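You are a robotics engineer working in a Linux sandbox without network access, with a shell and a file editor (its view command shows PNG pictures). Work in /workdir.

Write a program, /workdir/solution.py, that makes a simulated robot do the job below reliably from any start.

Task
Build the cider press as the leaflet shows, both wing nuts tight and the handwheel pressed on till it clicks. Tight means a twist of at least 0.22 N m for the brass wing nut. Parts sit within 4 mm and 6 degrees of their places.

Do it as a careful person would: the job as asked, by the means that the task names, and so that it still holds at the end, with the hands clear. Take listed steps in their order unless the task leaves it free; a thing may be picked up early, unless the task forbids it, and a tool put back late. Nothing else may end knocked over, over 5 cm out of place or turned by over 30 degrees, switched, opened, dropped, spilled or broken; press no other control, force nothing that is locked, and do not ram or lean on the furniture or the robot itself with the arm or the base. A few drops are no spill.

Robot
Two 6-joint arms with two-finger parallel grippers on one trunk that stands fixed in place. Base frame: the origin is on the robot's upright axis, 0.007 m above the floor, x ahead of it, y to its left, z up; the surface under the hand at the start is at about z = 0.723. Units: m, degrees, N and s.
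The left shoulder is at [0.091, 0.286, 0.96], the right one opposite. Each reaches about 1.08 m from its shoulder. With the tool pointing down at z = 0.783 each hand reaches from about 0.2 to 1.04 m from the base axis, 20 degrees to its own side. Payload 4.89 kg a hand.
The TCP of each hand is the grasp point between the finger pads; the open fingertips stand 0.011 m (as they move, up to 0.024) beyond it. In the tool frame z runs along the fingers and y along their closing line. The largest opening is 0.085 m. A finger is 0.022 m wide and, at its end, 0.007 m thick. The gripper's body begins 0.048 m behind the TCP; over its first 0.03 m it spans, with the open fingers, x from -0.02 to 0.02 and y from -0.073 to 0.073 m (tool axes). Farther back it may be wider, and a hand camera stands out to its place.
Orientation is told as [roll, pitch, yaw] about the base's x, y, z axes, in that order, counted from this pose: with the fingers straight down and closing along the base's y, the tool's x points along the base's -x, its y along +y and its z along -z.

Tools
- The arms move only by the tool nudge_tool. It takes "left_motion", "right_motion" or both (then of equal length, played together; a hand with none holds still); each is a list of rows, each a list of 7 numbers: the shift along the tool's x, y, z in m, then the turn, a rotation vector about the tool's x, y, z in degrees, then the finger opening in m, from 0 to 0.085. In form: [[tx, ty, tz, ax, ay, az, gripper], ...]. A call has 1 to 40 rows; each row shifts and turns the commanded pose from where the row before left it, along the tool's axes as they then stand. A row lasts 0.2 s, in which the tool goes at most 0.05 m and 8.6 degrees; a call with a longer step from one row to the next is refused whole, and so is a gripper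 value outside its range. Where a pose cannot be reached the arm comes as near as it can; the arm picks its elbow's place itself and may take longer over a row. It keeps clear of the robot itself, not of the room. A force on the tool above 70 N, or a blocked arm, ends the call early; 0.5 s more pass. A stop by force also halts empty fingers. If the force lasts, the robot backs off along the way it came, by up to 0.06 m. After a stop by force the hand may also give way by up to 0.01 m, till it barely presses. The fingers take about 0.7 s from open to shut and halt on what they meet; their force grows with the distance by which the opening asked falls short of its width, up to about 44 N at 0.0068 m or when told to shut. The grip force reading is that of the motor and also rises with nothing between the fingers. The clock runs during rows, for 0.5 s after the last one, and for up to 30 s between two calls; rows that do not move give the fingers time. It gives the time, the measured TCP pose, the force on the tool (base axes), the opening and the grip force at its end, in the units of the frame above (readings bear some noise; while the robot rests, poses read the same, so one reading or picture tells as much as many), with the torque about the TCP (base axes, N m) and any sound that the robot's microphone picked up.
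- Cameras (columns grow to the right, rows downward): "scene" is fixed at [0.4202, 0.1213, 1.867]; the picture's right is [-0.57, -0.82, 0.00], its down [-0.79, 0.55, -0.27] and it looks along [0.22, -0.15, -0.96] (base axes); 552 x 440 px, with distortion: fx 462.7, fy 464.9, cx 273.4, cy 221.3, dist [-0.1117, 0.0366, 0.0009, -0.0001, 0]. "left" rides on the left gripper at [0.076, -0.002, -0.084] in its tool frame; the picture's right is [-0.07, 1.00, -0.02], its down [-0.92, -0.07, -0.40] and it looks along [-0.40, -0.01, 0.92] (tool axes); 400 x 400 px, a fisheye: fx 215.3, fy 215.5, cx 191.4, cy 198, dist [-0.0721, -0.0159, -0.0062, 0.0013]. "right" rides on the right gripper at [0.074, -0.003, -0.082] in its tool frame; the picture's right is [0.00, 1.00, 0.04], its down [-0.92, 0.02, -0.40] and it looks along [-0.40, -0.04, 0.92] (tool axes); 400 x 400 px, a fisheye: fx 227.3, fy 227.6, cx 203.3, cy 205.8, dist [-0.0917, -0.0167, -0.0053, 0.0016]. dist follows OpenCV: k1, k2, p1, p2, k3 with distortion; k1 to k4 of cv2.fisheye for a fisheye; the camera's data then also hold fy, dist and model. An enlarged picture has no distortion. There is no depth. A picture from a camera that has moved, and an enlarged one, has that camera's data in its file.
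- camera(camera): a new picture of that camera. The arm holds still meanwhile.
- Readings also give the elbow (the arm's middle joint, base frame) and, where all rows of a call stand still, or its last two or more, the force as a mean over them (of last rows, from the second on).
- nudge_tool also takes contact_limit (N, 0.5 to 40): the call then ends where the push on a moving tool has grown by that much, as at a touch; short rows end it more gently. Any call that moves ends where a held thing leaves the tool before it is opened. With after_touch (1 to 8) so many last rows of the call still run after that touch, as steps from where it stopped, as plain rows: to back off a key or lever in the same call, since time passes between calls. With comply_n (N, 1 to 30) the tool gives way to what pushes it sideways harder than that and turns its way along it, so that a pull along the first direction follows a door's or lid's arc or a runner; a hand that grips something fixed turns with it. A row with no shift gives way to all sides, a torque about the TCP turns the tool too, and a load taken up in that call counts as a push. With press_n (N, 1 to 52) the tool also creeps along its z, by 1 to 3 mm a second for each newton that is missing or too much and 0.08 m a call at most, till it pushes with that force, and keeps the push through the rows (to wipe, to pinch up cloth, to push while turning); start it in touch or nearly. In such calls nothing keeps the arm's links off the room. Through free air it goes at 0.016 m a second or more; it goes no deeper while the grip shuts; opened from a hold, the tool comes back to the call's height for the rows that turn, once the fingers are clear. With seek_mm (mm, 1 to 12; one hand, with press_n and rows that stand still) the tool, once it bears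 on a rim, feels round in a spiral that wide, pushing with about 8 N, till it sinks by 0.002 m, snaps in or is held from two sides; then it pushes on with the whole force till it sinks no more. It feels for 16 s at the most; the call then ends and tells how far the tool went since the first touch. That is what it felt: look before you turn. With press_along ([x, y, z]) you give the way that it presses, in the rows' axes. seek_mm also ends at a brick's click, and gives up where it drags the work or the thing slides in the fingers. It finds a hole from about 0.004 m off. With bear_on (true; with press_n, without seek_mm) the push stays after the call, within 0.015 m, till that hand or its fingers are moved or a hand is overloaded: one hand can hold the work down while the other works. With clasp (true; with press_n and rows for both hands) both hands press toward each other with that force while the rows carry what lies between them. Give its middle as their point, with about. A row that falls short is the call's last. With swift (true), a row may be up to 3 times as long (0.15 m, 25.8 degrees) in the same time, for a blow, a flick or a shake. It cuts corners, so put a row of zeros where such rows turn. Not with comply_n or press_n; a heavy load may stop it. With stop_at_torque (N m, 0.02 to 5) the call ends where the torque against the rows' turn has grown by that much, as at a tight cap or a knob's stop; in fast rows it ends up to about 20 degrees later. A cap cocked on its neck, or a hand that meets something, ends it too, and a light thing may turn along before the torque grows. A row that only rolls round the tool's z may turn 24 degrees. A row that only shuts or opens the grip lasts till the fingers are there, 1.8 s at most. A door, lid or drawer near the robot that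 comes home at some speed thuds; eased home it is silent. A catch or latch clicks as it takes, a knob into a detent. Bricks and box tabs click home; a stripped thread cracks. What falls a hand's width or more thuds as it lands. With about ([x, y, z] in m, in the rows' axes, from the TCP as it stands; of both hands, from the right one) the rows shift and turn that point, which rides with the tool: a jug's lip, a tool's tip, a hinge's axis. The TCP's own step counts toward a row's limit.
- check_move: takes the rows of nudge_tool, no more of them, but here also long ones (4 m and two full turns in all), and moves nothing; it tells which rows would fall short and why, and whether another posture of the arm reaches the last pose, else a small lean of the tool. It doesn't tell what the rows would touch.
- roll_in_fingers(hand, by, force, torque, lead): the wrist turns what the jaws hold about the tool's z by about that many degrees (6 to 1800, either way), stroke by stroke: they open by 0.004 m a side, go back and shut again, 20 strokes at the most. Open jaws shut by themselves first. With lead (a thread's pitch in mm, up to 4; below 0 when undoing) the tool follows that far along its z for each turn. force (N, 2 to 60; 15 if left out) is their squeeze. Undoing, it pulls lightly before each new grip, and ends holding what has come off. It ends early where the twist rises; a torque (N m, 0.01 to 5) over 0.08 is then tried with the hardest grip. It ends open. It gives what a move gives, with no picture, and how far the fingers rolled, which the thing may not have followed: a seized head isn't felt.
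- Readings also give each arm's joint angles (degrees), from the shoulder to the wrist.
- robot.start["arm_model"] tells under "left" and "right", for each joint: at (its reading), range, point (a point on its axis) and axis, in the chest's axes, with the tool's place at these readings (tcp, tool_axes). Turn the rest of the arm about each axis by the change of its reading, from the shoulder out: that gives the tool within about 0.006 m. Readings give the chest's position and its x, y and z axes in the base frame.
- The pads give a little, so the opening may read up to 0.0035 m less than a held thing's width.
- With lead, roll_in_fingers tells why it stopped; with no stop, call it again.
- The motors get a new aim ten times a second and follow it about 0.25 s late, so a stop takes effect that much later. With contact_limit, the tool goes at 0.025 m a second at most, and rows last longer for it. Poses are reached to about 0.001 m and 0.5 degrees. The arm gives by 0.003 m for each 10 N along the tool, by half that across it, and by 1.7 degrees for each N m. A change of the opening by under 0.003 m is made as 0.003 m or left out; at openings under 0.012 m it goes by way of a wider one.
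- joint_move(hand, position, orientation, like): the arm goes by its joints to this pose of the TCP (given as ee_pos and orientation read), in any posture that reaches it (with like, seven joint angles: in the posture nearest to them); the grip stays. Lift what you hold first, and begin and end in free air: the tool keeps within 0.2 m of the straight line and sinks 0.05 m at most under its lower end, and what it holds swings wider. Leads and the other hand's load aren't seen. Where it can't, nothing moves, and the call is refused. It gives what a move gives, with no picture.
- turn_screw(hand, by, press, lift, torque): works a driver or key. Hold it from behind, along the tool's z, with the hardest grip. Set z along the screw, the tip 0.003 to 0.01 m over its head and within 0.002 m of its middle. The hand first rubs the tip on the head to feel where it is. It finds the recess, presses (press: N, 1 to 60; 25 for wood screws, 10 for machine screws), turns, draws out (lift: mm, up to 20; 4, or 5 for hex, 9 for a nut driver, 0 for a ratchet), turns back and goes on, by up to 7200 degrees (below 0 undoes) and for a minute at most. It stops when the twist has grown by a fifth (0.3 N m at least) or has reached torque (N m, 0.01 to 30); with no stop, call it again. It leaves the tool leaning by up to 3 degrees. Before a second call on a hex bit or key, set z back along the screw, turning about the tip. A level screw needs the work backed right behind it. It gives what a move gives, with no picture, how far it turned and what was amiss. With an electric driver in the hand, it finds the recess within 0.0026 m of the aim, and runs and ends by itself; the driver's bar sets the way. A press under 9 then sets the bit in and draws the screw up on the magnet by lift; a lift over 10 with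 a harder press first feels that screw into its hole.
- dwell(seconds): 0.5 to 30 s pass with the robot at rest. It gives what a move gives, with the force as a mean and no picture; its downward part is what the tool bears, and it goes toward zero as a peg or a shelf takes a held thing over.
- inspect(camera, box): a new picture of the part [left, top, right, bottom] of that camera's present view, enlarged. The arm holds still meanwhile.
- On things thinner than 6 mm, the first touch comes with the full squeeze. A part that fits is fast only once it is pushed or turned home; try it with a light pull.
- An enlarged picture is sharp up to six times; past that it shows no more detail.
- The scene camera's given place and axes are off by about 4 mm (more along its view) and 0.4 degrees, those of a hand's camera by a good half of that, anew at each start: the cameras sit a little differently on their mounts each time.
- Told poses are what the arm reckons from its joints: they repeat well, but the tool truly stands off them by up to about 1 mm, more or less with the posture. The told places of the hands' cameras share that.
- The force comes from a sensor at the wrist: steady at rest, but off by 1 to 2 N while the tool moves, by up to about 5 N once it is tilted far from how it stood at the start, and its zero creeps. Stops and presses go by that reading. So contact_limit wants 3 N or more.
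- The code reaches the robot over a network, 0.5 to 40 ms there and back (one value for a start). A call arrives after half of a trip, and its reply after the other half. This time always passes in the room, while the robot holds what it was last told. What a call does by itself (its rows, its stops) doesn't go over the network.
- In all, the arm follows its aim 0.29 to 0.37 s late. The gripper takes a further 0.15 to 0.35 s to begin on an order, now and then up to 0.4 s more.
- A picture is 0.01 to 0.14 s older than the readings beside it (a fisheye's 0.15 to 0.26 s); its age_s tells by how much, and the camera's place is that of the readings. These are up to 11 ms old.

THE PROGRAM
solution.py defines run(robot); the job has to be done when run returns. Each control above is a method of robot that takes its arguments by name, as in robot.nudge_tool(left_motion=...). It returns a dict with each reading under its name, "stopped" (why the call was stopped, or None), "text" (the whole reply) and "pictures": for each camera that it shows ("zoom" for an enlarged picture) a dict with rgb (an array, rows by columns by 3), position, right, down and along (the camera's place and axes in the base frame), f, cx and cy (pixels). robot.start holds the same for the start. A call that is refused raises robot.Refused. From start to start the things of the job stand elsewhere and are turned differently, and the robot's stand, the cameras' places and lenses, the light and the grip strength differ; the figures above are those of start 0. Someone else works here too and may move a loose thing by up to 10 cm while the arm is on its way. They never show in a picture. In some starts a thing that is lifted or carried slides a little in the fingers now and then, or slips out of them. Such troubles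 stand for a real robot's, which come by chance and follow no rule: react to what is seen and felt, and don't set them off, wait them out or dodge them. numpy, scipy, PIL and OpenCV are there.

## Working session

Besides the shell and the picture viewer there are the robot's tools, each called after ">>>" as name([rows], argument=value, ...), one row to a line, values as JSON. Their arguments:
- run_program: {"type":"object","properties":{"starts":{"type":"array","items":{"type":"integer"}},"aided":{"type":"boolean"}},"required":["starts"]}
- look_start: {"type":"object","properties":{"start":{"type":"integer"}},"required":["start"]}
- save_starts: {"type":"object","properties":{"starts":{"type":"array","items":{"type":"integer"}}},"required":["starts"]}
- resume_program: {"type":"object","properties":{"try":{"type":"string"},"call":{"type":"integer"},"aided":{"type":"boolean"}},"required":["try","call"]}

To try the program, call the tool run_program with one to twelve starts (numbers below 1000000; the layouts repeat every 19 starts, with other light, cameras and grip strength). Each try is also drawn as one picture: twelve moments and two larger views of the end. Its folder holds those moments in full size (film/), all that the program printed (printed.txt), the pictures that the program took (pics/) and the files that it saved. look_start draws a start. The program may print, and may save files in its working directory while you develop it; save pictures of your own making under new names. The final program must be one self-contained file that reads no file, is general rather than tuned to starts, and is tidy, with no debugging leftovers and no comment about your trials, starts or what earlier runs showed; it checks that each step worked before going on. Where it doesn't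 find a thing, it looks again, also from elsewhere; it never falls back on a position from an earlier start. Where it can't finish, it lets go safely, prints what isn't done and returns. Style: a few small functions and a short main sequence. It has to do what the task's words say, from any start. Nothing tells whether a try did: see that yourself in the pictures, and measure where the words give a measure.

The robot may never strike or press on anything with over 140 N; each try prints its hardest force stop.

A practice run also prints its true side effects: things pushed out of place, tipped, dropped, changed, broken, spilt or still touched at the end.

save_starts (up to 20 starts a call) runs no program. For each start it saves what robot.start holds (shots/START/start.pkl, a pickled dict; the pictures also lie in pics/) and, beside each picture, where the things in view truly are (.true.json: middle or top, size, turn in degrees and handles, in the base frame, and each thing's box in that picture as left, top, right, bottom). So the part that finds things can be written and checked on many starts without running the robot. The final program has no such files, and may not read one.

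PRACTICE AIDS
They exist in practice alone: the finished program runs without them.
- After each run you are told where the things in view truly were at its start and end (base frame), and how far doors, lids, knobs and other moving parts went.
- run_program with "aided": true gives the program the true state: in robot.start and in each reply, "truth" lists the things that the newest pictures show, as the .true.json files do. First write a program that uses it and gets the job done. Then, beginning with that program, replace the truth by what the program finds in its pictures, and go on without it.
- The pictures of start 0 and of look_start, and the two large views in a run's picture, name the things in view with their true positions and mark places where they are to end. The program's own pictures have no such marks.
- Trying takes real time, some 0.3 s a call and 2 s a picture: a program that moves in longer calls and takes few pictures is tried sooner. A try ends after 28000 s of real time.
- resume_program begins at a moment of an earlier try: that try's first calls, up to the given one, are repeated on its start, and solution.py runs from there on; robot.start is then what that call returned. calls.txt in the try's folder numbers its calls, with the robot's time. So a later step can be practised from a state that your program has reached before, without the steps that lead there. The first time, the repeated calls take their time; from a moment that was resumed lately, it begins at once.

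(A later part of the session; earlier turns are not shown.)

```bash
cd /workdir && cat src/10_geometry.py src/20_vision.py
```

```text
"""Builds the cider press of the leaflet. Lengths are in mm, angles in degrees, poses are 4 x 4 matrices."""
from collections import namedtuple
from contextlib import contextmanager
from copy import copy
from functools import cache
from itertools import product

import cv2
import numpy as np
from numpy.linalg import inv, norm
from scipy.spatial import cKDTree
from scipy.spatial.transform import Rotation


class Trouble(Exception):
    """A step didn't go as it should."""


@contextmanager
def reported():
    """Prints a trouble and goes on after the block."""
    try:
        yield
    except Trouble as trouble:
        print("Trouble:", trouble)


# ---------------------------------------------------------------- geometry

X, Y, Z = np.eye(3)


def unit(v):
    return v / (norm(v, axis=-1, keepdims=True) + 1e-12)


def shift(v):
    pose = np.eye(4)
    pose[:3, 3] = v
    return pose


def turn(rotation_vector):
    pose = np.eye(4)
    pose[:3, :3] = cv2.Rodrigues(np.radians(np.asarray(rotation_vector, float)))[0]
    return pose


def twist(v):
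    """The pose of a shift (first three numbers) and a rotation vector (last three)."""
    return shift(v[:3]) @ turn(v[3:6])


def untwist(pose):
    return np.r_[pose[:3, 3], Rotation.from_matrix(pose[:3, :3]).as_rotvec(degrees=True)]


def frame(origin, z, x):
    """The pose with this z axis whose x axis is as near to x as can be."""
    pose = shift(origin)
    y = unit(np.cross(z, x))
    pose[:3, :3] = np.c_[np.cross(y, unit(z)), y, unit(z)]
    return pose


def apply(pose, points):
    return np.asarray(points, float) @ pose[:3, :3].T + pose[:3, 3]


def polar(degrees):
    a = np.radians(degrees)
    return np.stack([np.cos(a), np.sin(a), 0 * a], -1)


def heading(v):
    return np.degrees(np.arctan2(v[..., 1], v[..., 0]))


def dot(a, b):
    return (a * b).sum(-1)


def angle(a, b):
    return np.degrees(np.arccos(np.clip(dot(unit(a), unit(b)), -1, 1)))


def spaced(a, b, gap):
    return np.linspace(a, b, int(np.ceil(norm(np.subtract(b, a)) / gap)) + 1)


# ---------------------------------------------------------------- pictures
# An outline is an array with one row for each point on an edge: the point, the edge's direction, and
# 1 where the left side of the edge is known to be the brighter one (else 0).

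def line(a, b, count, bright_left=0):
    a, b = np.asarray(a, float), np.asarray(b, float)
    along = (np.arange(count)[:, None] + 1) / (count + 1)
    return np.c_[a + along * (b - a), np.tile(unit(b - a), (count, 1)), np.full(count, bright_left)]


def circle(radius, z, count, bright_inside=0, start=0, span=360):
    a = start + (np.arange(count) + 0.5) * span / count
    way = -1 if bright_inside < 0 else 1
    return np.c_[radius * polar(a) + z * Z, way * polar(a + 90), np.full(count, abs(bright_inside))]


def moved(pose, outline):
    return np.c_[apply(pose, outline[:, :3]), outline[:, 3:6] @ pose[:3, :3].T, outline[:, 6]]


def scaled(scale, outline):
    return outline * [scale, scale, scale, 1, 1, 1, 1]


class View:
    """A picture with its camera; fix corrects the told pose of the camera."""

    def __init__(self, picture, fix=np.eye(4)):
        self.lens = picture
        self.pose = frame(1000 * np.array(picture["position"]), picture["along"], picture["right"]) @ fix
        self.eye = self.pose[:3, 3]
        self.rgb = cv2.GaussianBlur(np.asarray(picture["rgb"], np.float32), (0, 0), 0.8)
        self.clear = np.pad(np.ones_like(self.rgb[2:, 2:, 0]), 1)

    def project(self, points):
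        return project(self.lens, self.pose, points)

    def sample(self, image, pixels):
        return cv2.remap(image, pixels.astype(np.float32), None, cv2.INTER_LINEAR, borderMode=cv2.BORDER_REPLICATE)

    def without(self, things):
        """The view with these things blanked out."""
        view = copy(self)
        view.clear, cloud = self.clear.copy(), np.vstack([thing.cloud for thing in things])
        radius = int(3.5 * self.lens["f"] / norm(cloud - self.eye, axis=1).min())
        for pixel in self.project(cloud).clip(-999, 999).astype(int).tolist():
            cv2.circle(view.clear, pixel, radius, 0, -1)
        return view

    def share(self, points):
        """The share of these points that is in sight."""
        return self.sample(self.clear, self.project(points)[None]).mean()

    def match(self, outline, reach):
        """For each point, the best edge within reach (mm): its pixel, normal and contrast, and if it is in sight."""
        pixels = self.project(outline[:, :3])
        along = unit(self.project(outline[:, :3] + 0.1 * outline[:, 3:6]) - pixels)
        left = along[:, ::-1] * [1, -1]
        reach = np.maximum(reach * self.lens["f"] / norm(outline[:, :3] - self.eye, axis=1), 1.5)[:, None]
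        steps = np.arange(-np.ceil(reach.max()) - 1, np.ceil(reach.max()) + 1.1, 0.5)
        across = pixels[:, None] + steps[:, None] * left[:, None]
        profile = sum(self.sample(self.rgb, across + k * along[:, None]) for k in (-3, -1, 1, 3)) / 4
        slope, steps = profile[:, 2:] - profile[:, :-2], steps[2:-2]
        slope = norm(slope, axis=2) * np.where((outline[:, 6:] > 0) & (slope.sum(2) < 0), 0, 1)
        before, peak, after = slope[:, :-2], slope[:, 1:-1], slope[:, 2:]
        contrast = (peak - slope.min(1, keepdims=True)) * (peak >= before) * (peak >= after) * (abs(steps) <= reach)
        contrast = contrast / (norm(profile[:, 2:-2], axis=2) + 30)
        best = np.arange(len(pixels)), np.argmax(np.sqrt(contrast) * np.exp(-0.5 * (steps / reach) ** 2), 1)
        fine = 0.25 * (before - after)[best] / np.minimum((before - 2 * peak + after)[best], -1e-6)
        offset = steps[best[1]] + np.clip(fine, -0.25, 0.25)
        in_sight = self.sample(self.clear, across).min(1) > 0.99
        return pixels + offset[:, None] * left, left, contrast[best] * in_sight, in_sight


def project(lens, pose, points):
    x, y, z = np.moveaxis((points - pose[:3, 3]) @ pose[:3, :3], -1, 0)
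    if lens.get("model") == "fisheye":
        off_axis = np.arctan2(np.hypot(x, y), z)
        gain = off_axis * np.polyval([*lens["dist"][::-1], 1], off_axis ** 2) / (np.hypot(x, y) + 1e-9)
        x, y = x * gain, y * gain
    else:
        x, y = x / np.maximum(z, 1), y / np.maximum(z, 1)
        if lens.get("model") == "radial":
            k1, k2, p1, p2, k3 = lens["dist"]
            r2 = np.minimum(x * x + y * y, 1.5)
            gain = np.polyval([k3, k2, k1, 1], r2) + 2 * (p1 * y + p2 * x)
            x, y = x * gain + p2 * r2, y * gain + p1 * r2
    return np.stack([lens["f"] * x + lens["cx"], lens.get("fy", lens["f"]) * y + lens["cy"]], -1)


def fit(views, outline_of, spread, reaches, start=None, wander=0):
    """Finds the numbers x (near zero, within about spread) that lay outline_of(x, view) on the pictures' edges.

    Each view may be off to the side by about wander. Returns x and each view's support for the outline."""
    spread = np.asarray(spread, float)
    free, drifts = np.flatnonzero(spread), np.zeros((len(views), 2))
    x = np.zeros(len(spread)) if start is None else np.array(start, float)
    laid = lambda x, view: moved(shift(wander * view.pose[:3, :2] @ drifts[views.index(view)]), outline_of(x, view))
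    for reach in reaches:
        slopes, misses, trust = [], [], []
        for view, own in zip(views, np.eye(len(views))):
            outline = laid(x, view)
            found, normal, contrast, _ = view.match(outline, reach)
            in_mm = normal * norm(outline[:, :3] - view.eye, axis=1)[:, None] / view.lens["f"]
            here = view.project(outline[:, :3])
            nearby = view.project(np.array([laid(x + 0.001 * step, view)[:, :3] for step in np.diag(spread)[free]]))
            slopes.append(np.c_[dot(nearby - here, in_mm).T / 0.001, np.kron(own, wander * normal)])
            misses.append(dot(found - here, in_mm))
            trust.append(np.clip(contrast / 0.03, 0, 1) ** 2)
        slopes, misses, trust = np.vstack(slopes), np.concatenate(misses), np.concatenate(trust)
        so_far = np.r_[x[free] / spread[free], drifts.ravel()]
        step = 0 * so_far
        for tolerance in reach * np.array([1, 0.5, 0.3, 0.2, 0.2]):
            weighted = slopes.T * trust / (1 + ((misses - slopes @ step) / tolerance) ** 2) ** 2 / (0.3 + tolerance) ** 2
            step = np.linalg.solve(weighted @ slopes + np.eye(len(step)), weighted @ misses - so_far)
        x[free] += step[:len(free)] * spread[free]
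        drifts += step[len(free):].reshape(-1, 2)
    return x, [support(view, laid(x, view)) for view in views]


def align(view, outline, spread, reaches):
    """The shift that lays the outline on this view's edges, and the view's support for it."""
    x, shares = fit([view], lambda x, _: moved(shift(x), outline), [spread] * 3, reaches)
    return x, shares[0]


def support(view, outline, tolerance=0.5):
    """The share of the outline in sight that lies on an edge, with edges of all directions counting alike."""
    found, normal, contrast, in_sight = view.match(outline, 2 * tolerance)
    pixel = norm(outline[:, :3] - view.eye, axis=1) / view.lens["f"]
    near = norm(found - view.project(outline[:, :3]), axis=1) * pixel < np.maximum(tolerance, 0.8 * pixel)
    hit, seen = (normal.T * weight @ normal for weight in (near * np.clip(contrast / 0.008 - 0.8, 0, 1), in_sight))
    return np.sqrt(abs(np.linalg.det(hit) / np.linalg.det(seen + np.eye(2))))


def ground(centre, half, step):
    """A level grid of points; rows run along x and columns along y."""
    u, v = np.meshgrid(*[np.arange(-h, h + 0.1, step) for h in np.broadcast_to(half, 2)], indexing="ij")
    return centre + np.stack([u, v, 0 * u], -1)


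def edge_field(views, grid, crisp=False):
    """The pictures' edges on a level grid, as cosine and sine of twice their direction; crisp leaves shadows out."""
    total, count, faint = 0, 0, 0.025 if crisp else 0.008
    for view in views:
        pixels = view.project(grid)
        rgb = cv2.GaussianBlur(view.sample(view.rgb, pixels), (0, 0), 0.8)
        detail = rgb - crisp * cv2.GaussianBlur(rgb, (0, 0), 2)
        du, dv = np.gradient(detail, axis=(0, 1)) / (norm(rgb, axis=2, keepdims=True) + 30)
        field = np.stack([dot(dv, dv) - dot(du, du), -2 * dot(du, dv)])
        in_sight = cv2.erode(view.sample(view.clear, pixels), np.ones((7, 7))) > 0.99
        total, count = total + field / (norm(field, axis=0) + faint ** 2) * in_sight, count + in_sight
    return (total / np.maximum(count, 2)).astype(np.float32)


def scan(field, grid, outline, yaws, count=1, apart=10):
    """The best poses on the grid for this outline, taken as flat: (score, pose)."""
    step, scores = norm(grid[1, 0] - grid[0, 0]), []
    for yaw in yaws:
        turned = moved(turn(yaw * Z), outline)
        cells = np.rint(turned[:, :2] / step).astype(int)
        half = abs(cells).max()
        stencil = np.zeros((2, 2 * half + 1, 2 * half + 1), np.float32)
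        for layer, value in zip(stencil, (turned[:, 3] ** 2 - turned[:, 4] ** 2, 2 * turned[:, 3] * turned[:, 4])):
            np.add.at(layer, tuple((cells + half).T), value / (turned[:, 3:5] ** 2).sum())
        scores.append(sum(cv2.filter2D(f, -1, s, borderType=cv2.BORDER_CONSTANT) for f, s in zip(field, stencil)))
    scores = np.array(scores)
    return [(score, shift(grid[i, j]) @ turn(yaws[scores[:, i, j].argmax()] * Z))
            for score, (i, j) in peaks(scores.max(0), count, apart / step)]


def peaks(scores, count, apart):
    scores = scores.copy()
    for _ in range(count):
        cell = np.unravel_index(scores.argmax(), scores.shape)
        yield scores[cell], cell
        cv2.circle(scores, (int(cell[1]), int(cell[0])), int(apart), -9, -1)


def green(rgb):
    return (rgb[..., 1] - np.maximum(rgb[..., 0], rgb[..., 2]) > 0.12 * (rgb[..., 1] + 10)).astype(np.float32)
```

```bash
cd /workdir && cat src/25_shapes.py src/30_arm.py src/40_press.py src/50_parts.py
```

```text
# ---------------------------------------------------------------- shapes

class Tube:
    """An upright cylinder, hollow if inner is more than 0."""

    def __init__(self, inner, outer, low, high, y=0):
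        self.inner, self.outer, self.low, self.high, self.axis = inner, outer, low, high, y * Y
        self.edges = np.vstack([circle(r, z, int(12 + 0.7 * r)) for r in (inner, outer) if r for z in (low, high)])
        rings = product(spaced(inner, outer, 10), spaced(low, high, 8))
        self.cloud = self.axis + np.vstack([circle(r, z, int(r) + 2)[:, :3] for r, z in rings])

    def gap(self, points):
        radius, z = np.hypot(points[..., 0], points[..., 1] - self.axis[1]), points[..., 2]
        return np.max([(self.inner or -self.outer) - radius, radius - self.outer, self.low - z, z - self.high], 0)

    def outline(self, eye):
        eye, edges = eye - self.axis, [self.edges]
        if self.high - self.low >= 8 and norm(eye[:2]) > self.outer + 0.2 * abs(eye[2] - self.high):
            half = np.degrees(np.arccos(self.outer / norm(eye[:2])))
            flanks = self.outer * polar(heading(eye) + np.array([half, -half]))
            edges += [line(p + self.low * Z, p + self.high * Z, 6) for p in flanks]
        return moved(shift(self.axis), np.vstack(edges))


class Slab:
    """A convex polygon in x and z (corners anticlockwise) that reaches from one y to another."""

    def __init__(self, corners, ys):
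        corners = np.insert(np.array(corners, float), 1, 0, axis=1)
        following = np.roll(corners, -1, axis=0)
        outward = unit(np.cross(Y, following - corners))
        self.normals, self.levels = np.vstack([outward, Y, -Y]), np.r_[(corners * outward).sum(1), max(ys), -min(ys)]
        ends = [(a + y * Y, b + y * Y) for a, b in zip(corners, following) for y in ys]
        ends += [(a + ys[0] * Y, a + ys[1] * Y) for a in corners]
        self.edges = np.vstack([line(a, b, int(1.7 * norm(b - a) ** 0.5)) for a, b in ends])
        self.cloud = np.vstack([spaced(a, b, 4) for a, b in ends])

    def gap(self, points):
        return (self.normals @ points.T - self.levels[:, None]).max(0)

    def outline(self, eye):
        return self.edges


def box(xs, ys, zs):
    return Slab([(xs[0], zs[0]), (xs[1], zs[0]), (xs[1], zs[1]), (xs[0], zs[1])], ys)


class Shape:
    """Solids with their edges, further marks on them, and bulk (solids whose edges aren't known well)."""

    def __init__(self, scale, solids, marks=(), bulk=()):
        self.scale, self.solids, self.marks, self.body = scale, solids, list(marks), solids + list(bulk)
        self.points = scale * np.vstack([solid.cloud for solid in self.body])
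        self.centre, self.half = (self.points.min(0) + self.points.max(0)) / 2, np.ptp(self.points, axis=0) / 2
        self.pose, self.support = np.eye(4), 0

    def at(self, pose):
        placed = copy(self)
        placed.pose, placed.support = pose, 0
        return placed

    @property
    def cloud(self):
        return apply(self.pose, self.points)

    @property
    def middle(self):
        return apply(self.pose, self.centre)

    def gap(self, points, far=30):
        """About how far each point is outside the shape (below 0: inside), up to far."""
        gaps, local = np.full(points.shape[:-1], float(far)), apply(inv(self.pose), points)
        near = (abs(local - self.centre) < self.half + far).all(-1)
        if near.any():
            local = local[near] / self.scale
            gaps[near] = np.minimum(self.scale * np.min([solid.gap(local) for solid in self.body], 0), far)
        return gaps

    def outline(self, view, others=()):
        """The edges that neither the shape itself nor the others hide from this view."""
        eye = apply(inv(self.pose), view.eye) / self.scale
        edges = moved(self.pose, scaled(self.scale, np.vstack([s.outline(eye) for s in self.solids] + self.marks)))
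        rays = edges[:, None, :3] + np.r_[0.5:8:1, 9:200:2.5][:, None] * unit(view.eye - edges[:, None, :3])
        seen = self.gap(rays, 0).min(1) >= 0
        for other in others:
            seen[seen] = other.gap(rays[seen, 3:], 1).min(1) > 0.5
        return edges[seen]

    def refined(self, views, spread, reaches, others=(), pivot=None):
        """The shape, fitted to the views by shifts and turns in the pivot's axes."""
        pivot = shift(self.middle) if pivot is None else pivot
        found, x = self, np.zeros(6)
        for stage in (reaches, (1.5, 1)):
            outlines = {view: moved(inv(pivot @ twist(x)), found.outline(view, others)) for view in views}
            views = [view for view in views if len(outlines[view])]
            if not views:
                return self.at(self.pose)
            x, shares = fit(views, lambda x, view: moved(pivot @ twist(x), outlines[view]), spread, stage, x, 0.3)
            found = self.at(pivot @ twist(x) @ inv(pivot) @ self.pose)
        found.support = np.average(shares, weights=[len(outlines[v]) * v.share(found.cloud) + 1 for v in views])
        return found


@cache
def hand(opening):
    """The gripper with its camera and the wrist, in the tool's frame."""
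    tip, pad = tip_depth(opening), opening / 2
    finger = [(11, (pad, pad + 7), (tip - 38, tip)), (11, (pad + 5, pad + 13.5), (tip - 45, tip - 6)),
              (15, (pad + 5, pad + 33), (tip - 62, tip - 42))]
    return Shape(1, [box((-x, x), side * np.array(ys), zs) for x, ys, zs in finger for side in (1, -1)] + [
        box((-20, 20), (-70, 70), (-90, -47)), box((-57, -30), (-17, 17), (-127, -77)), Tube(0, 43, -140, -88)])


CAMERA = Shape(1, [box((36, 99), (-18, 18), (-128, -78))])


# ---------------------------------------------------------------- arms

DOWN = turn(180 * Y)
OPEN = 85
STRETCH = 811


def tip_depth(opening):
    """How far the fingertips stand beyond the TCP."""
    return np.sqrt(57.15 ** 2 - (opening / 2 - 5.7) ** 2) - 33


class Arm:
    def __init__(self, robot, name):
        self.robot, self.name = robot, name
        self.side = 1 if name == "left" else -1
        self.shoulder = np.array([60, 420 * self.side, 960])
        self.read(robot.start)
        self.aim, self.opening, self.held = self.at, min(self.width, OPEN), None
        self.home = shift([520, 480 * self.side, 1100]) @ DOWN
        self.lens = robot.start["pictures"][name]
        self.mount, self.fix = inv(self.at) @ View(self.lens).pose, np.eye(4)

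    def read(self, reply):
        self.reply = reply
        self.at = shift(1000 * np.array(reply[self.name + "_ee_pos"]))
        self.at[:3, :3] = Rotation.from_euler("xyz", reply[self.name + "_orientation"], degrees=True).as_matrix()
        self.at = self.at @ DOWN
        self.force = np.array(reply[self.name + "_wrist_force"])
        self.torque = np.array(reply[self.name + "_wrist_torque"])
        self.width = 1000 * reply[self.name + "_width"]

    @property
    def hand(self):
        return hand(round(self.width)).at(self.at)

    def load(self, pose):
        """The held part, were the hand at this pose."""
        if not self.held:
            raise Trouble(f"a part has slipped out of the {self.name} hand")
        return self.held.at(pose @ self.held.pose)

    def wrist(self, point, z):
        """The last wrist joint, the direction in which the wrist reaches it, and the normal of the arm's plane."""
        joint = point - 242 * z
        out = joint - self.shoulder
        askew = np.degrees(np.arcsin(np.minimum(134 / norm(out[..., :2], axis=-1), 1)))
        plane = polar(heading(out) + self.side * askew + 90)
        return joint, unit(np.cross(z, plane)), plane

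    def stretch(self, pose):
        """The distance from the shoulder to the end of the forearm."""
        joint, outward, plane = self.wrist(pose[..., :3, 3], pose[..., :3, 2])
        return norm(np.cross(joint - 100 * outward - self.shoulder, plane), axis=-1)

    def bones(self, pose):
        """Points along the middle of the wrist and of the forearm's end."""
        joint, outward, plane = self.wrist(pose[:3, 3], pose[:3, 2])
        bend = joint - 100 * outward
        forearm = bend - plane * dot(bend - self.shoulder, plane)
        chain = [apply(pose, -150 * Z), joint, bend, forearm, forearm + 0.25 * (self.shoulder + 200 * Z - forearm)]
        return np.vstack([spaced(a, b, 30) for a, b in zip(chain, chain[1:])])

    def posed(self, point, z, spin):
        return frame(point, z, -self.wrist(point, z)[1]) @ turn(spin * Z)

    def spin(self, pose):
        """The angle of the last joint."""
        outward = self.wrist(pose[..., :3, 3], pose[..., :3, 2])[1]
        return np.degrees(np.arctan2(dot(outward, pose[..., :3, 1]), -dot(outward, pose[..., :3, 0])))

    def ascent(self, pose, rise):
        """Poses from this one upward, drawn toward the shoulder where they would be out of reach."""
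        inward = np.arange(0, 300, 3)[:, None] * unit((self.shoulder - pose[:3, 3]) * [1, 1, 0])
        shifts = spaced(0 * Z, rise * Z, 25)[:, None] + inward
        poses = np.tile(pose, shifts.shape[:2] + (1, 1))
        poses[..., :3, 3] += shifts
        return [row[within.argmax()] for row, within in zip(poses, self.stretch(poses) < STRETCH)]

    def path(self, start, goal, pace):
        """Poses, a row apart, on a straight way that keeps the last joint within its range."""
        ends = np.array([np.r_[pose[:3, 3], pose[:3, 2], self.spin(pose)] for pose in (start, goal)])
        for count in range(int(norm(ends[1, :3] - ends[0, :3]) / pace) + 1, 1000):
            steps = np.linspace(*ends, count + 1)
            poses = [self.posed(s[:3], unit(s[3:6]), s[6]) for s in steps]
            if all(np.trace(a[:3, :3].T @ b[:3, :3]) > 1 + 2 * polar(8.3)[0] for a, b in zip(poses, poses[1:])):
                return poses[1:]

    def play(self, poses, **options):
        """Plays one row for each pose; returns why it was stopped, or None."""
        for first in range(0, len(poses), 40):
            batch = poses[first:first + 40]
            steps = [untwist(inv(a) @ b) for a, b in zip([self.aim] + batch, batch)]
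            rows = [np.r_[step[:3] / 1000, step[3:], self.opening / 1000].tolist() for step in steps]
            self.read(self.robot.nudge_tool(**{self.name + "_motion": rows}, **options))
            self.aim = self.commanded(batch[-1])
            if "left the tool" in (self.reply["stopped"] or "") or self.width < 1:
                self.held = None
            if self.reply["stopped"]:
                return self.reply["stopped"]

    def commanded(self, asked):
        """The pose from which the robot will count the next row."""
        if "row's line" in (self.reply["stopped"] or ""):
            way = unit(asked[:3, 3] - self.aim[:3, 3])
            return shift(way * (way @ (self.at - asked)[:3, 3])) @ asked
        miss = untwist(inv(asked) @ self.at)
        if self.reply["stopped"] or norm(miss[:3]) > 1.2 or norm(miss[3:]) > 0.5:
            return self.at
        return asked @ twist(0.3 * miss)

    def move(self, *goals, pace=45, rest=1, **options):
        poses = [self.aim]
        for goal in goals:
            poses += self.path(poses[-1], goal, pace)
        return self.play(poses[1:] + poses[-1:] * rest, **options)

    def go(self, *goals, **options):
        """Moves, and makes sure that the hand has arrived."""
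        for way in (goals, goals[-1:]):
            if stopped := self.move(*way, **options):
                raise Trouble(f"the {self.name} hand was {stopped}")
            if norm(untwist(inv(goals[-1]) @ self.at)) < 3:
                return
        raise Trouble(f"the {self.name} hand didn't arrive")

    def roll(self, by, step, **options):
        return self.play([self.aim @ turn(a * Z) for a in spaced(0, by, step)[1:]], **options)

    def grip(self, opening):
        self.opening = float(np.clip(opening, 0, OPEN))
        self.play([self.aim] * 2)

    def look(self, points, margin=5):
        """An enlarged view of these points from where the hand is."""
        return zoom(self.robot, self.name, self.lens, self.at @ self.mount @ self.fix, self.fix, points, margin)

    def viewpoint(self, target, distance, slant=0, aside=0, spin=0):
        """A pose from which the camera sees the target clear of the fingers; slanted more where reach is short."""
        for slant in range(slant, 70, 2):
            pose = turn(heading(target - self.shoulder) * Z) @ turn([aside, -slant, 0]) @ turn(spin * Z)
            eye = target + distance * pose[:3, 2]
            pose = shift(eye) @ pose @ turn(10 * Y) @ DOWN @ shift(-self.mount[:3, 3])
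            if self.stretch(pose) < STRETCH - 10:
                break
        return pose


def zoom(robot, camera, lens, pose, fix, points, margin):
    pixels = project(lens, pose, points)
    pad = margin * lens["f"] / norm(points - pose[:3, 3], axis=1).max()
    size = np.array(np.shape(lens["rgb"])[1::-1])
    low = np.clip(pixels.min(0) - pad, 0.12 * size, 0.88 * size - 30)
    high = np.clip(pixels.max(0) + pad, low + 30, 0.88 * size)
    return View(robot.inspect(camera=camera, box=np.r_[low, high].tolist())["pictures"]["zoom"], fix)


# ---------------------------------------------------------------- the press's base
# Sizes are those of a press with 100 mm staves; the press at hand is larger or smaller by its scale.
# The base's frame lies on the board under the ring's middle, with y toward the left post.

TRAY_FLOOR, RING_TOP, POST_OUT, POST_SHOULDER, POST_TIP = 18, 37, 109.5, 157, 183


def ring_outline():
    """The top edges of the twelve pockets and of the tray round them."""
    inner, near, far, outer, half = 46.3, 50.1, 60.4, 63.8, 10.8
    edges = [((outer, -17), (outer, 17), 4), ((inner, 12), (inner, -12), 4), ((near, -half), (near, half), 4),
             ((far, half), (far, -half), 4), ((near, half), (far, half), 2), ((far, -half), (near, -half), 2)]
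    pocket = np.vstack([line([*a, 0], [*b, 0], count, 1) for a, b, count in edges])
    return np.vstack([moved(turn(a * Z), pocket) for a in range(15, 360, 30)] + [circle(77.3, -2.1, 48, -1)])


def pad_outline():
    """The edges of the open fingers' pads, in the tool's frame."""
    one = np.vstack([line([11, 43.87, 7], [11, 43.87, -24], 10, 1), line([11, 48.94, -24], [11, 48.94, 2], 10, 1),
                     line([-8, 42.5, 11], [8, 42.5, 11], 10, 1), line([-11, 42.5, -22], [-11, 42.5, 7], 10, 1)])
    return np.vstack([one, one * [1, -1, 1, -1, 1, -1, 1]])


RING, PADS = ring_outline(), pad_outline()


def green_disc(views, grid):
    """Where the round green tray is on the grid."""
    step = norm(grid[1, 0] - grid[0, 0])
    radius = norm(ground(np.zeros(3), 96, step), axis=2)
    inside, around = radius < 80, (radius > 85) & (radius < 96)
    stencil = inside / inside.sum() - 0.4 * around / around.sum()
    scores = np.max([cv2.filter2D(green(v.sample(v.rgb, v.project(grid))), -1, stencil) for v in views], 0)
    score, cell = next(peaks(scores, 1, 1))
    if score < 0.5:
        raise Trouble("the press's base is not in sight")
    return grid[cell]


def survey_ring(arm, near, distance):
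    """Corrects the hand camera's mount; returns the pose of the ring's top and the press's scale."""
    views = []
    for slant, aside, spin in ((35, 0, 0), (10, 25, 80), (10, -25, -80), (0, 0, 0)):
        arm.move(arm.viewpoint(near, distance + slant + abs(aside), slant, aside, spin), rest=2)
        if not views:
            arm.fix = arm.fix @ mount_by_pads(arm.look(apply(arm.at, PADS[:, :3])), arm.at)
        views.insert(0, arm.look(near + 85 * polar(np.arange(0, 360, 30))))
    fix, ring, scale = calibrate(views, arm.look(apply(arm.at, PADS[:, :3])), arm.at, *rough_ring(views, near))
    arm.fix = arm.fix @ fix
    return ring, scale


def mount_by_pads(view, tool):
    outline_of = lambda x, v: moved(shift(-view.pose[:3, :3] @ x) @ tool, PADS)
    fits = [fit([view], outline_of, [3, 3, 3], (3, 2, 1.5, 1), start) for start in product((-4, 0, 4), repeat=3)]
    return shift(max(fits, key=lambda found: found[1])[0])


def rough_ring(views, near):
    """The ring as the first view shows it, at the depth and scale on which the other views agree."""
    grid = ground(green_disc(views[:1], ground(near, 120, 1.5)), 100, 1)
    _, ring = scan(edge_field(views[:1], grid), grid, RING, range(-15, 15, 2))[0]
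    x, _ = fit(views[:1], lambda x, v: moved(ring @ twist(x), RING), [30, 30, 30, 0, 0, 30], (4, 3, 2, 1))
    ring = ring @ twist(x)
    ray = ring[:3, 3] - views[0].eye

    def agreement(scale):
        outline = moved(shift(ray * (scale - 1)) @ ring, scaled(scale, RING))
        return sum(align(view, outline, 1, (2.5, 1))[1] for view in views[1:])

    scale = max(np.arange(0.9, 1.1, 0.008), key=agreement)
    return shift(ray * (scale - 1)) @ ring, scale


def calibrate(views, pads, tool, ring, scale):
    """Fits the error of the camera's mount, the ring's pose and the scale to the views of the ring and of the pads."""
    def outline_of(x, view):
        undo = view.pose @ inv(twist(x[:6])) @ inv(view.pose)
        if view is pads:
            return moved(undo @ tool @ twist(x[13:19]), PADS)
        wander = x[19:].reshape(-1, 3)[views.index(view)]
        return moved(undo @ shift(wander) @ ring @ twist(x[6:12]), scaled(scale + x[12], RING))

    spread = np.r_[[1] * 3, [0.25] * 3, 10, 10, 10, 0, 0, 5, 0.03, [0.1] * 3, [0.05] * 3, [0.25] * 12]
    x, shares = fit(views + [pads], outline_of, spread, (3, 2, 1.5, 1, 0.7))
    if min(shares) < 0.55:
        raise Trouble("the press's base can't be made out")
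    return twist(x[:6]), ring @ twist(x[6:12]), scale + x[12]


def make_base(scale):
    posts = [Tube(0, radius, low, high, y) for y in (-POST_OUT, POST_OUT)
             for radius, low, high in ((7, 24, POST_SHOULDER), (4, POST_SHOULDER, POST_TIP))]
    tray = [Tube(0, 82, 10, TRAY_FLOOR), Tube(77.5, 82, 0, 34.8), Tube(47, 65, TRAY_FLOOR, RING_TOP - 0.1),
            box((-22, 22), (-128, 128), (0, TRAY_FLOOR)), box((-112, -80), (-9, 9), (0, 25))]
    return Shape(scale, posts, [moved(shift(RING_TOP * Z), RING)], tray)


def make_table(scale):
    """The board with its rails, the table under it, and the leaflet and the can behind it, in the base's frame."""
    rails = [box((x - 2.7, x + 2.7), ys, (0, 10)) for x in (-74, -57, -16.5, 0.5) for ys in ((178, 330), (-330, -178))]
    return Shape(scale, rails + [box((-112, 200), (-419, 419), (-50, 0)), box((-165, 600), (-800, 800), (-60, -12)),
                                 Slab([(232, -12), (600, -12), (600, 300), (300, 300)], (-800, 300))])


# ---------------------------------------------------------------- the loose parts

Grip = namedtuple("Grip", "pose width opening cost firm")
Rest = namedtuple("Rest", "pose level")
UPRIGHT, ON_SIDE, ON_EDGE, UPSIDE_DOWN = np.eye(4), turn(90 * X), turn(90 * Y), turn(180 * X)
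ROUND, HALVES = [turn(a * Z) for a in range(0, 360, 15)], [UPRIGHT, turn(180 * Z)]
PAD_CORNERS = [(depth, aside) for depth in (2.5, 4, 6) for aside in (0, -4.5, 4.5, -7, 7, -8.5, 8.5)]


class Part(Shape):
    """A kind of part: the turns that leave it alike, how deep it goes into its seat, how it lies and is gripped."""

    def __init__(self, name, turns, entry, *shape):
        super().__init__(*shape)
        self.name, self.turns, self.entry = name, np.array(turns), entry * self.scale
        self.rests, self.grips, self.landings = [], [], [UPRIGHT]

    def lies(self, orientation, level):
        """It may lie like this, with its plainest edges at this level."""
        self.rests.append(Rest(self.floored(orientation), level * self.scale))
        return self

    def floored(self, orientation):
        low = apply(orientation, self.points)[:, 2].min()
        return shift(-apply(orientation, self.centre) * [1, 1, 0] - low * Z) @ orientation

    def gripped(self, point, closing, width, places, leans, cost=0, firm=True):
        """It may be gripped at this point, at these places on the pads (from the tip, from the middle line)."""
        width, across = width * self.scale, np.cross(closing, Z - 1e-3 * X)
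        contact = frame(self.scale * np.array(point), np.cross(across, closing), across)
        for (depth, aside), lean, flip, spare in product(places, leans, HALVES, (12, 7)):
            pose = contact @ turn(lean * Y) @ shift([aside, 0, tip_depth(width) - depth]) @ flip @ DOWN
            doubt = 12 / depth + 12 / (11 - abs(aside)) + 25 / spare
            self.grips.append(Grip(pose, round(width), round(width) + spare, cost + doubt, firm))
        return self


def make_hoop(scale):
    part = Part("black foot hoop", ROUND, 19, scale, [Tube(68, 70.4, 0, 32.4)]).lies(UPRIGHT, 32)
    part.gripped((0, 69.2, 29), Y, 3, [(7.5, 0), (5.5, 0), (3.5, 0)], range(-20, 21, 10))
    return part.gripped((0, 69.2, 22), Y, 3, [(10, 0)], range(-50, 51, 10), firm=False)


def make_plate(scale):
    grooves = [circle(r, 6, int(r)) for r in (15.55, 17.55, 25, 27.05, 34.55, 36.5)]
    part = Part("drain plate", ROUND, 19, scale, [Tube(0, 44.7, 0, 6), Tube(0, 7.5, 6, 25.3)], grooves)
    return part.lies(UPRIGHT, 6).gripped((0, 0, 19), Y, 15, [(10, 0), (7, 0), (4, 0)], range(-50, 51, 10))


def make_stave(scale):
    turns = HALVES + [shift(100 * scale * Z) @ UPSIDE_DOWN @ half for half in HALVES]
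    part = Part("oak stave", turns, 19, scale, [box((-10.3, 10.3), (-4.6, 4.6), (0.2, 99.8))])
    part.lies(UPRIGHT, 100).lies(ON_SIDE, 9).lies(ON_EDGE, 21)
    for closing, width, cost in ((Y, 9.6, 0), (X, 21, 2)):
        part.gripped((0, 0, 88), closing, width, [(21, 0), (8, 0)], range(-40, 41, 5), cost)
        part.gripped((0, 0, 97), closing, width, [(2.5, 0)], [0], cost)
        for height in (85, 65):
            part.gripped((0, 0, height), closing, width, PAD_CORNERS, (-90, -60, -45, 45, 60, 90), cost + 100 / height)
    return part


def make_top_hoop(scale):
    part = Part("steel top hoop", ROUND, 13.4, scale, [Tube(62.8, 65.6, 0, 16.1), Tube(49.3, 65.6, 13.4, 16.1)])
    return part.lies(UPRIGHT, 16).gripped((0, 57, 14.7), Y, 16.8, [(10.7, 0), (7, 0)], range(-50, 51, 10))


def make_beam(scale):
    solids = [box((-123.5, 123.5), (-13.3, 13.3), (31.2, 45.7)), Tube(0, 44, 0, 8), Tube(0, 7.5, 70, 77),
              Tube(0, 4.3, 77, 88)]
    holes = [moved(shift(x * X), circle(4.5, 45.7, 14)) for x in (-POST_OUT, POST_OUT)]
    part = Part("screw beam", HALVES, 26, scale, solids, holes, [Tube(0, 13, 45.7, 55), Tube(0, 5.5, 8, 70)])
    part.lies(UPRIGHT, 46).gripped((0, 0, 40), Y, 26.6, [(10, 0)], range(-40, 41, 10))
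    for a in range(0, 180, 15):
        part.gripped((0, 0, 73.5), polar(a), 15, [(7, 0)], range(-60, 61, 5), 10)
    return part


def make_nut(scale):
    wing = [(8.5, 3), (15, 5.6), (20, 15.3), (18, 21), (11.5, 20.3), (6.3, 11)]
    solids = [Tube(4, 9, 0, 11), Slab(wing, (-2, 2)), Slab([(-x, z) for x, z in wing[::-1]], (-2, 2))]
    part = Part("wing nut", HALVES, 4.5, scale, solids).lies(UPRIGHT, 15).lies(ON_SIDE, 11).lies(turn(125 * X), 10)
    part.gripped((0, 0, 16), Y, 4, [(4, 0)], [0])
    part.gripped((0, 0, 15.3), X, 40, PAD_CORNERS, range(0, 151, 10), 5, False)
    for side in (1, -1):
        part.gripped((14.6 * side, 0, 15.7), (0.882, 0, -0.471 * side), 10.1, PAD_CORNERS, range(0, 151, 10), 0, False)
    part.landings.append(part.floored(turn(20 * X)))
    return part.gripped((0, 0, 10), Z, 20, [(4, 0), (6, 0)], range(40, 141, 10), 6, False)


def make_wheel(scale):
    solids = [Tube(22, 27.5, 14, 25), Tube(0, 22, 14, 20), Tube(0, 6.8, 20, 24), Tube(0, 11, 0, 14)]
    part = Part("handwheel", ROUND, 11, scale, solids).lies(UPRIGHT, 24)
    return part.gripped((0, 0, 19.5), Y, 55, [(10, 0), (5, 0)], range(-60, 61, 10))
```

```bash
cd /workdir && cat src/55_find.py
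```

```text
# ---------------------------------------------------------------- finding things

ABOVE = namedtuple("Camera", "eye")(2000 * Z)


class Bench:
    """What is known of the work place: the table, the press as far as it is built, and the loose parts."""

    def __init__(self, robot):
        self.arms = [Arm(robot, "left"), Arm(robot, "right")]
        self.robot, self.table, self.base = robot, None, None
        self.built, self.loose, self.doubted = [], [], []

    def things(self, but=None):
        return [thing for thing in [self.base] + self.built + self.loose if thing is not but]

    def known(self):
        return [self.base] + self.built + well_seen(self.loose)

    def grid(self, height):
        return ground(apply(self.table.pose, [35, 0, height]), [260, 560], 1.5)

    def cover(self, but=None):
        """All that may hide a thing from a camera."""
        return self.things(but) + [arm.hand for arm in self.arms]

    def carried(self, pose):
        """The built parts, were the base at this pose."""
        return [part.at(pose @ inv(self.base.pose) @ part.pose) for part in self.built]

    def nearer(self, point):
        return min(self.arms, key=lambda arm: norm(arm.shoulder - point))

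    def other(self, arm):
        return self.arms[arm is self.arms[0]]


def survey(bench):
    """Finds the press's base, and with it the board on which it stands."""
    for arm in bench.arms:
        arm.move(arm.home)
    scene = View(bench.robot.camera(camera="scene")["pictures"]["scene"])
    near, found = green_disc([scene], ground(np.array([800, 50, 778]), [300, 500], 3)), []
    for arm in bench.arms:
        ring, scale = survey_ring(arm, near, 360)
        found.append([*untwist(ring @ shift(-RING_TOP * scale * Z)), scale])
        arm.move(arm.home)
    *place, scale = np.mean(found, 0)
    bench.base, bench.table = make_base(scale).at(twist(place)), make_table(scale).at(twist(place))


def look_twice(bench, points, distance, aside):
    """Two views of these points from above, one from either side."""
    middle = points.mean(0)
    arm, views = call(bench, middle), []
    arm.opening = OPEN
    for way in (1, -1):
        travel(bench, arm, arm.viewpoint(middle, distance, 8, way * aside, -heading(middle - arm.shoulder)))
        views.append(arm.look(points, 16))
    return views


def sweep(bench, kinds):
    """Looks over the whole table for parts of these kinds (a kind is listed once for each part)."""
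    views = []
    for y, x in product((440, 230, 0, -230, -440), (-60, 140)):
        views += look_twice(bench, ground(apply(bench.table.pose, [x, y, 50]), [90, 105], 5).reshape(-1, 3), 380, 13)
    relocate(bench, seeing(views, bench.base, 0.1))
    bench.table = bench.table.refined(views, [3, 3, 0, 0, 0, 0.5], (5, 3, 2), bench.things(), bench.table.pose)
    found = [settled(bench, part, views) for part in bench.loose]
    for floors, blank in (((0, -11), True), ((0, -11), True), ((0, 20), False)):
        missing = sort_out(bench, kinds, found)
        unexplained = [view.without(bench.known()) for view in views] if blank and missing else views
        for kind, floor in product(missing, floors):
            places = sightings(bench, kind, unexplained, floor, kinds.count(kind) + 4)
            found += [settled(bench, part, views) for part in places]
    for kind in sort_out(bench, kinds, found):
        found += [tumbled(bench, kind.at(shift(point - kind.centre)), views) for point in oddities(bench, views)]
    sort_out(bench, kinds, found)


def seeing(views, thing, share=0.4):
    return [view for view in views if view.share(thing.cloud) > share]


def named(parts, name):
    return [part for part in parts if part.name == name]


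def well_seen(parts):
    return [part for part in parts if part.support > 0.52]


def relocate(bench, views):
    """Finds the press again, wherever it may have been pushed."""
    base, level = bench.base, RING_TOP * bench.base.scale * Z
    grid, yaws = ground(apply(base.pose, level), 200, 1.5), heading(base.pose[:3, 0]) + np.arange(-14, 15, 2)
    _, ring = scan(edge_field(views, grid), grid, scaled(base.scale, RING), yaws)[0]
    found = [base.at(pose).refined(views, [3, 3, 0, 0, 0, 2], (4, 3, 2), bench.carried(pose))
             for pose in (base.pose, ring @ shift(-level))]
    base = max(found, key=lambda base: base.support)
    if base.support > 0.4:
        bench.base, bench.built = base, bench.carried(base.pose)


def settled(bench, part, views):
    """The part as the views show it; it counts for less where a closer look has already found nothing."""
    part = part.refined(seeing(views, part), [3, 3, 5, 10, 10, 10], (5, 4, 3, 2, 1.5), [bench.base] + bench.built)
    part.support -= 0.15 * sum(norm(part.middle - other.middle) < 10 for other in named(bench.doubted, part.name))
    return part


def sightings(bench, kind, views, floor, count):
    """Where the views show something like the part lying at this height over the board."""
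    for rest in kind.rests:
        level, grid = shift(-rest.level * Z) @ rest.pose, bench.grid(floor + rest.level)
        outline = kind.at(level).outline(ABOVE)
        outline = outline[abs(outline[:, 2]) < 8]
        alike = sum(angle(rest.pose[2, :3], rest.pose[2, :3] @ t[:3, :3]) < 1 for t in kind.turns)
        yaws = [0] if alike == len(ROUND) else np.arange(0, 360 / alike, 220 / norm(outline[:, :2], axis=1).max())
        for score, pose in scan(edge_field(views, grid), grid, outline, yaws, count):
            if score > 0.2:
                yield kind.at(pose @ level)


def sort_out(bench, kinds, found):
    """Takes the best sightings that don't stand in each other as the loose parts; returns the kinds that fall short."""
    bench.loose, lying = [], lambda part: abs(part.pose[2, 2]) < 0.9
    for part in sorted(found, key=lambda part: 0.15 * lying(part) - part.support):
        if part.support > 0.38 and len(named(bench.loose, part.name)) < len(named(kinds, part.name)):
            solid = bench.things() + [bench.table] * int(lying(part))
            if on_table(bench, part) and not any(clash(part, thing) for thing in solid):
                bench.loose.append(part)
    return [kind for kind in dict.fromkeys(kinds) if len(named(well_seen(bench.loose), kind.name)) < kinds.count(kind)]


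def on_table(bench, part):
    """Whether the part rests on the table or on the press."""
    under = np.r_[part.middle[:2], bench.table.pose[2, 3] - 35]
    gaps = [thing.gap(part.cloud).min() for thing in [bench.table, bench.base] + bench.built]
    return gaps[0] > -6 and min(gaps) < 8 and bench.table.gap(under[None])[0] < -8


def clash(part, thing):
    return (np.mean(thing.gap(part.cloud + 3 * Z) < 0.5) > 0.2 or np.sum(part.gap(thing.cloud - 3 * Z) < -1.5) > 10
            or norm(part.middle - thing.middle) < 1.8 * part.half.min())


def oddities(bench, views):
    """Points on the table round which edges of several directions show that belong to no known thing."""
    grid, blur = bench.grid(6), lambda image: cv2.GaussianBlur(image, (0, 0), 7)
    field = edge_field([view.without(bench.known() + [bench.table]) for view in views], grid, crisp=True)
    field *= (bench.table.gap(grid - 30 * Z) < 0) & (bench.table.gap(grid + [25, 0, 10]) > 0)
    corners = blur(norm(field, axis=0)) - 0.9 * np.hypot(*map(blur, field))
    return [grid[cell] for _, cell in peaks(corners, 4, 20)]


def tumbled(bench, hint, views):
    """The best sighting of the part lying any way up near the hint."""
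    size, views, found = norm(hint.half), seeing(views, hint), [hint]
    grid = ground(np.zeros(3), 1.8 * size, size / 30)
    rolls = [0] if len(hint.turns) == len(ROUND) else range(0, 180, 20)
    lies = [turn(tip * X) @ turn(roll * Z) @ shift(-hint.centre) for tip in range(10, 180, 20) for roll in rolls]
    outlines = [hint.at(lie).outline(ABOVE) for lie in lies]
    for view in sorted(views, key=lambda view: -view.share(hint.middle + grid.reshape(-1, 3)))[:2]:
        plane = frame(hint.middle, view.eye - hint.middle, X)
        field = edge_field([view], apply(plane, grid))
        guesses = [(*scan(field, grid, outline, range(0, 360, 10))[0], lie) for outline, lie in zip(outlines, lies)]
        for _, pose, lie in sorted(guesses, key=lambda guess: -guess[0])[:6]:
            found.append(in_depth(bench, hint.at(plane @ pose @ lie), view, views))
    return max(found, key=lambda part: part.support)


def in_depth(bench, part, view, views):
    """Moves a part that one view shows along its line of sight till the other views show it too."""
    part = part.refined([view], [3, 3, 3, 8, 8, 8], (3, 2), [bench.base] + bench.built)
    outlines = [(v, part.outline(v)) for v in views]
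    lifts = [shift(way * unit(view.eye - part.middle)) for way in range(-20, 41, 2)]
    lift = max(lifts, key=lambda lift: sum(support(v, moved(lift, outline), 1) for v, outline in outlines))
    return settled(bench, part.at(lift @ part.pose), views)


def examine(bench, part):
    """Takes a closer look at a loose part."""
    views, cover = look_twice(bench, part.cloud, 260, 22), bench.cover(part) + [bench.table]
    nearby = [part] + [part.at(shift(7 * polar(a)) @ part.pose) for a in range(0, 360, 60)]
    seen = max((p.refined(views, [3, 3, 3, 8, 8, 8], (4, 3, 2, 1.5), cover) for p in nearby), key=lambda p: p.support)
    if seen.support < 0.42:
        bench.doubted.append(part)
        raise Trouble(f"the {part.name} isn't where it was")
    bench.loose[bench.loose.index(part)] = seen
    return seen
```

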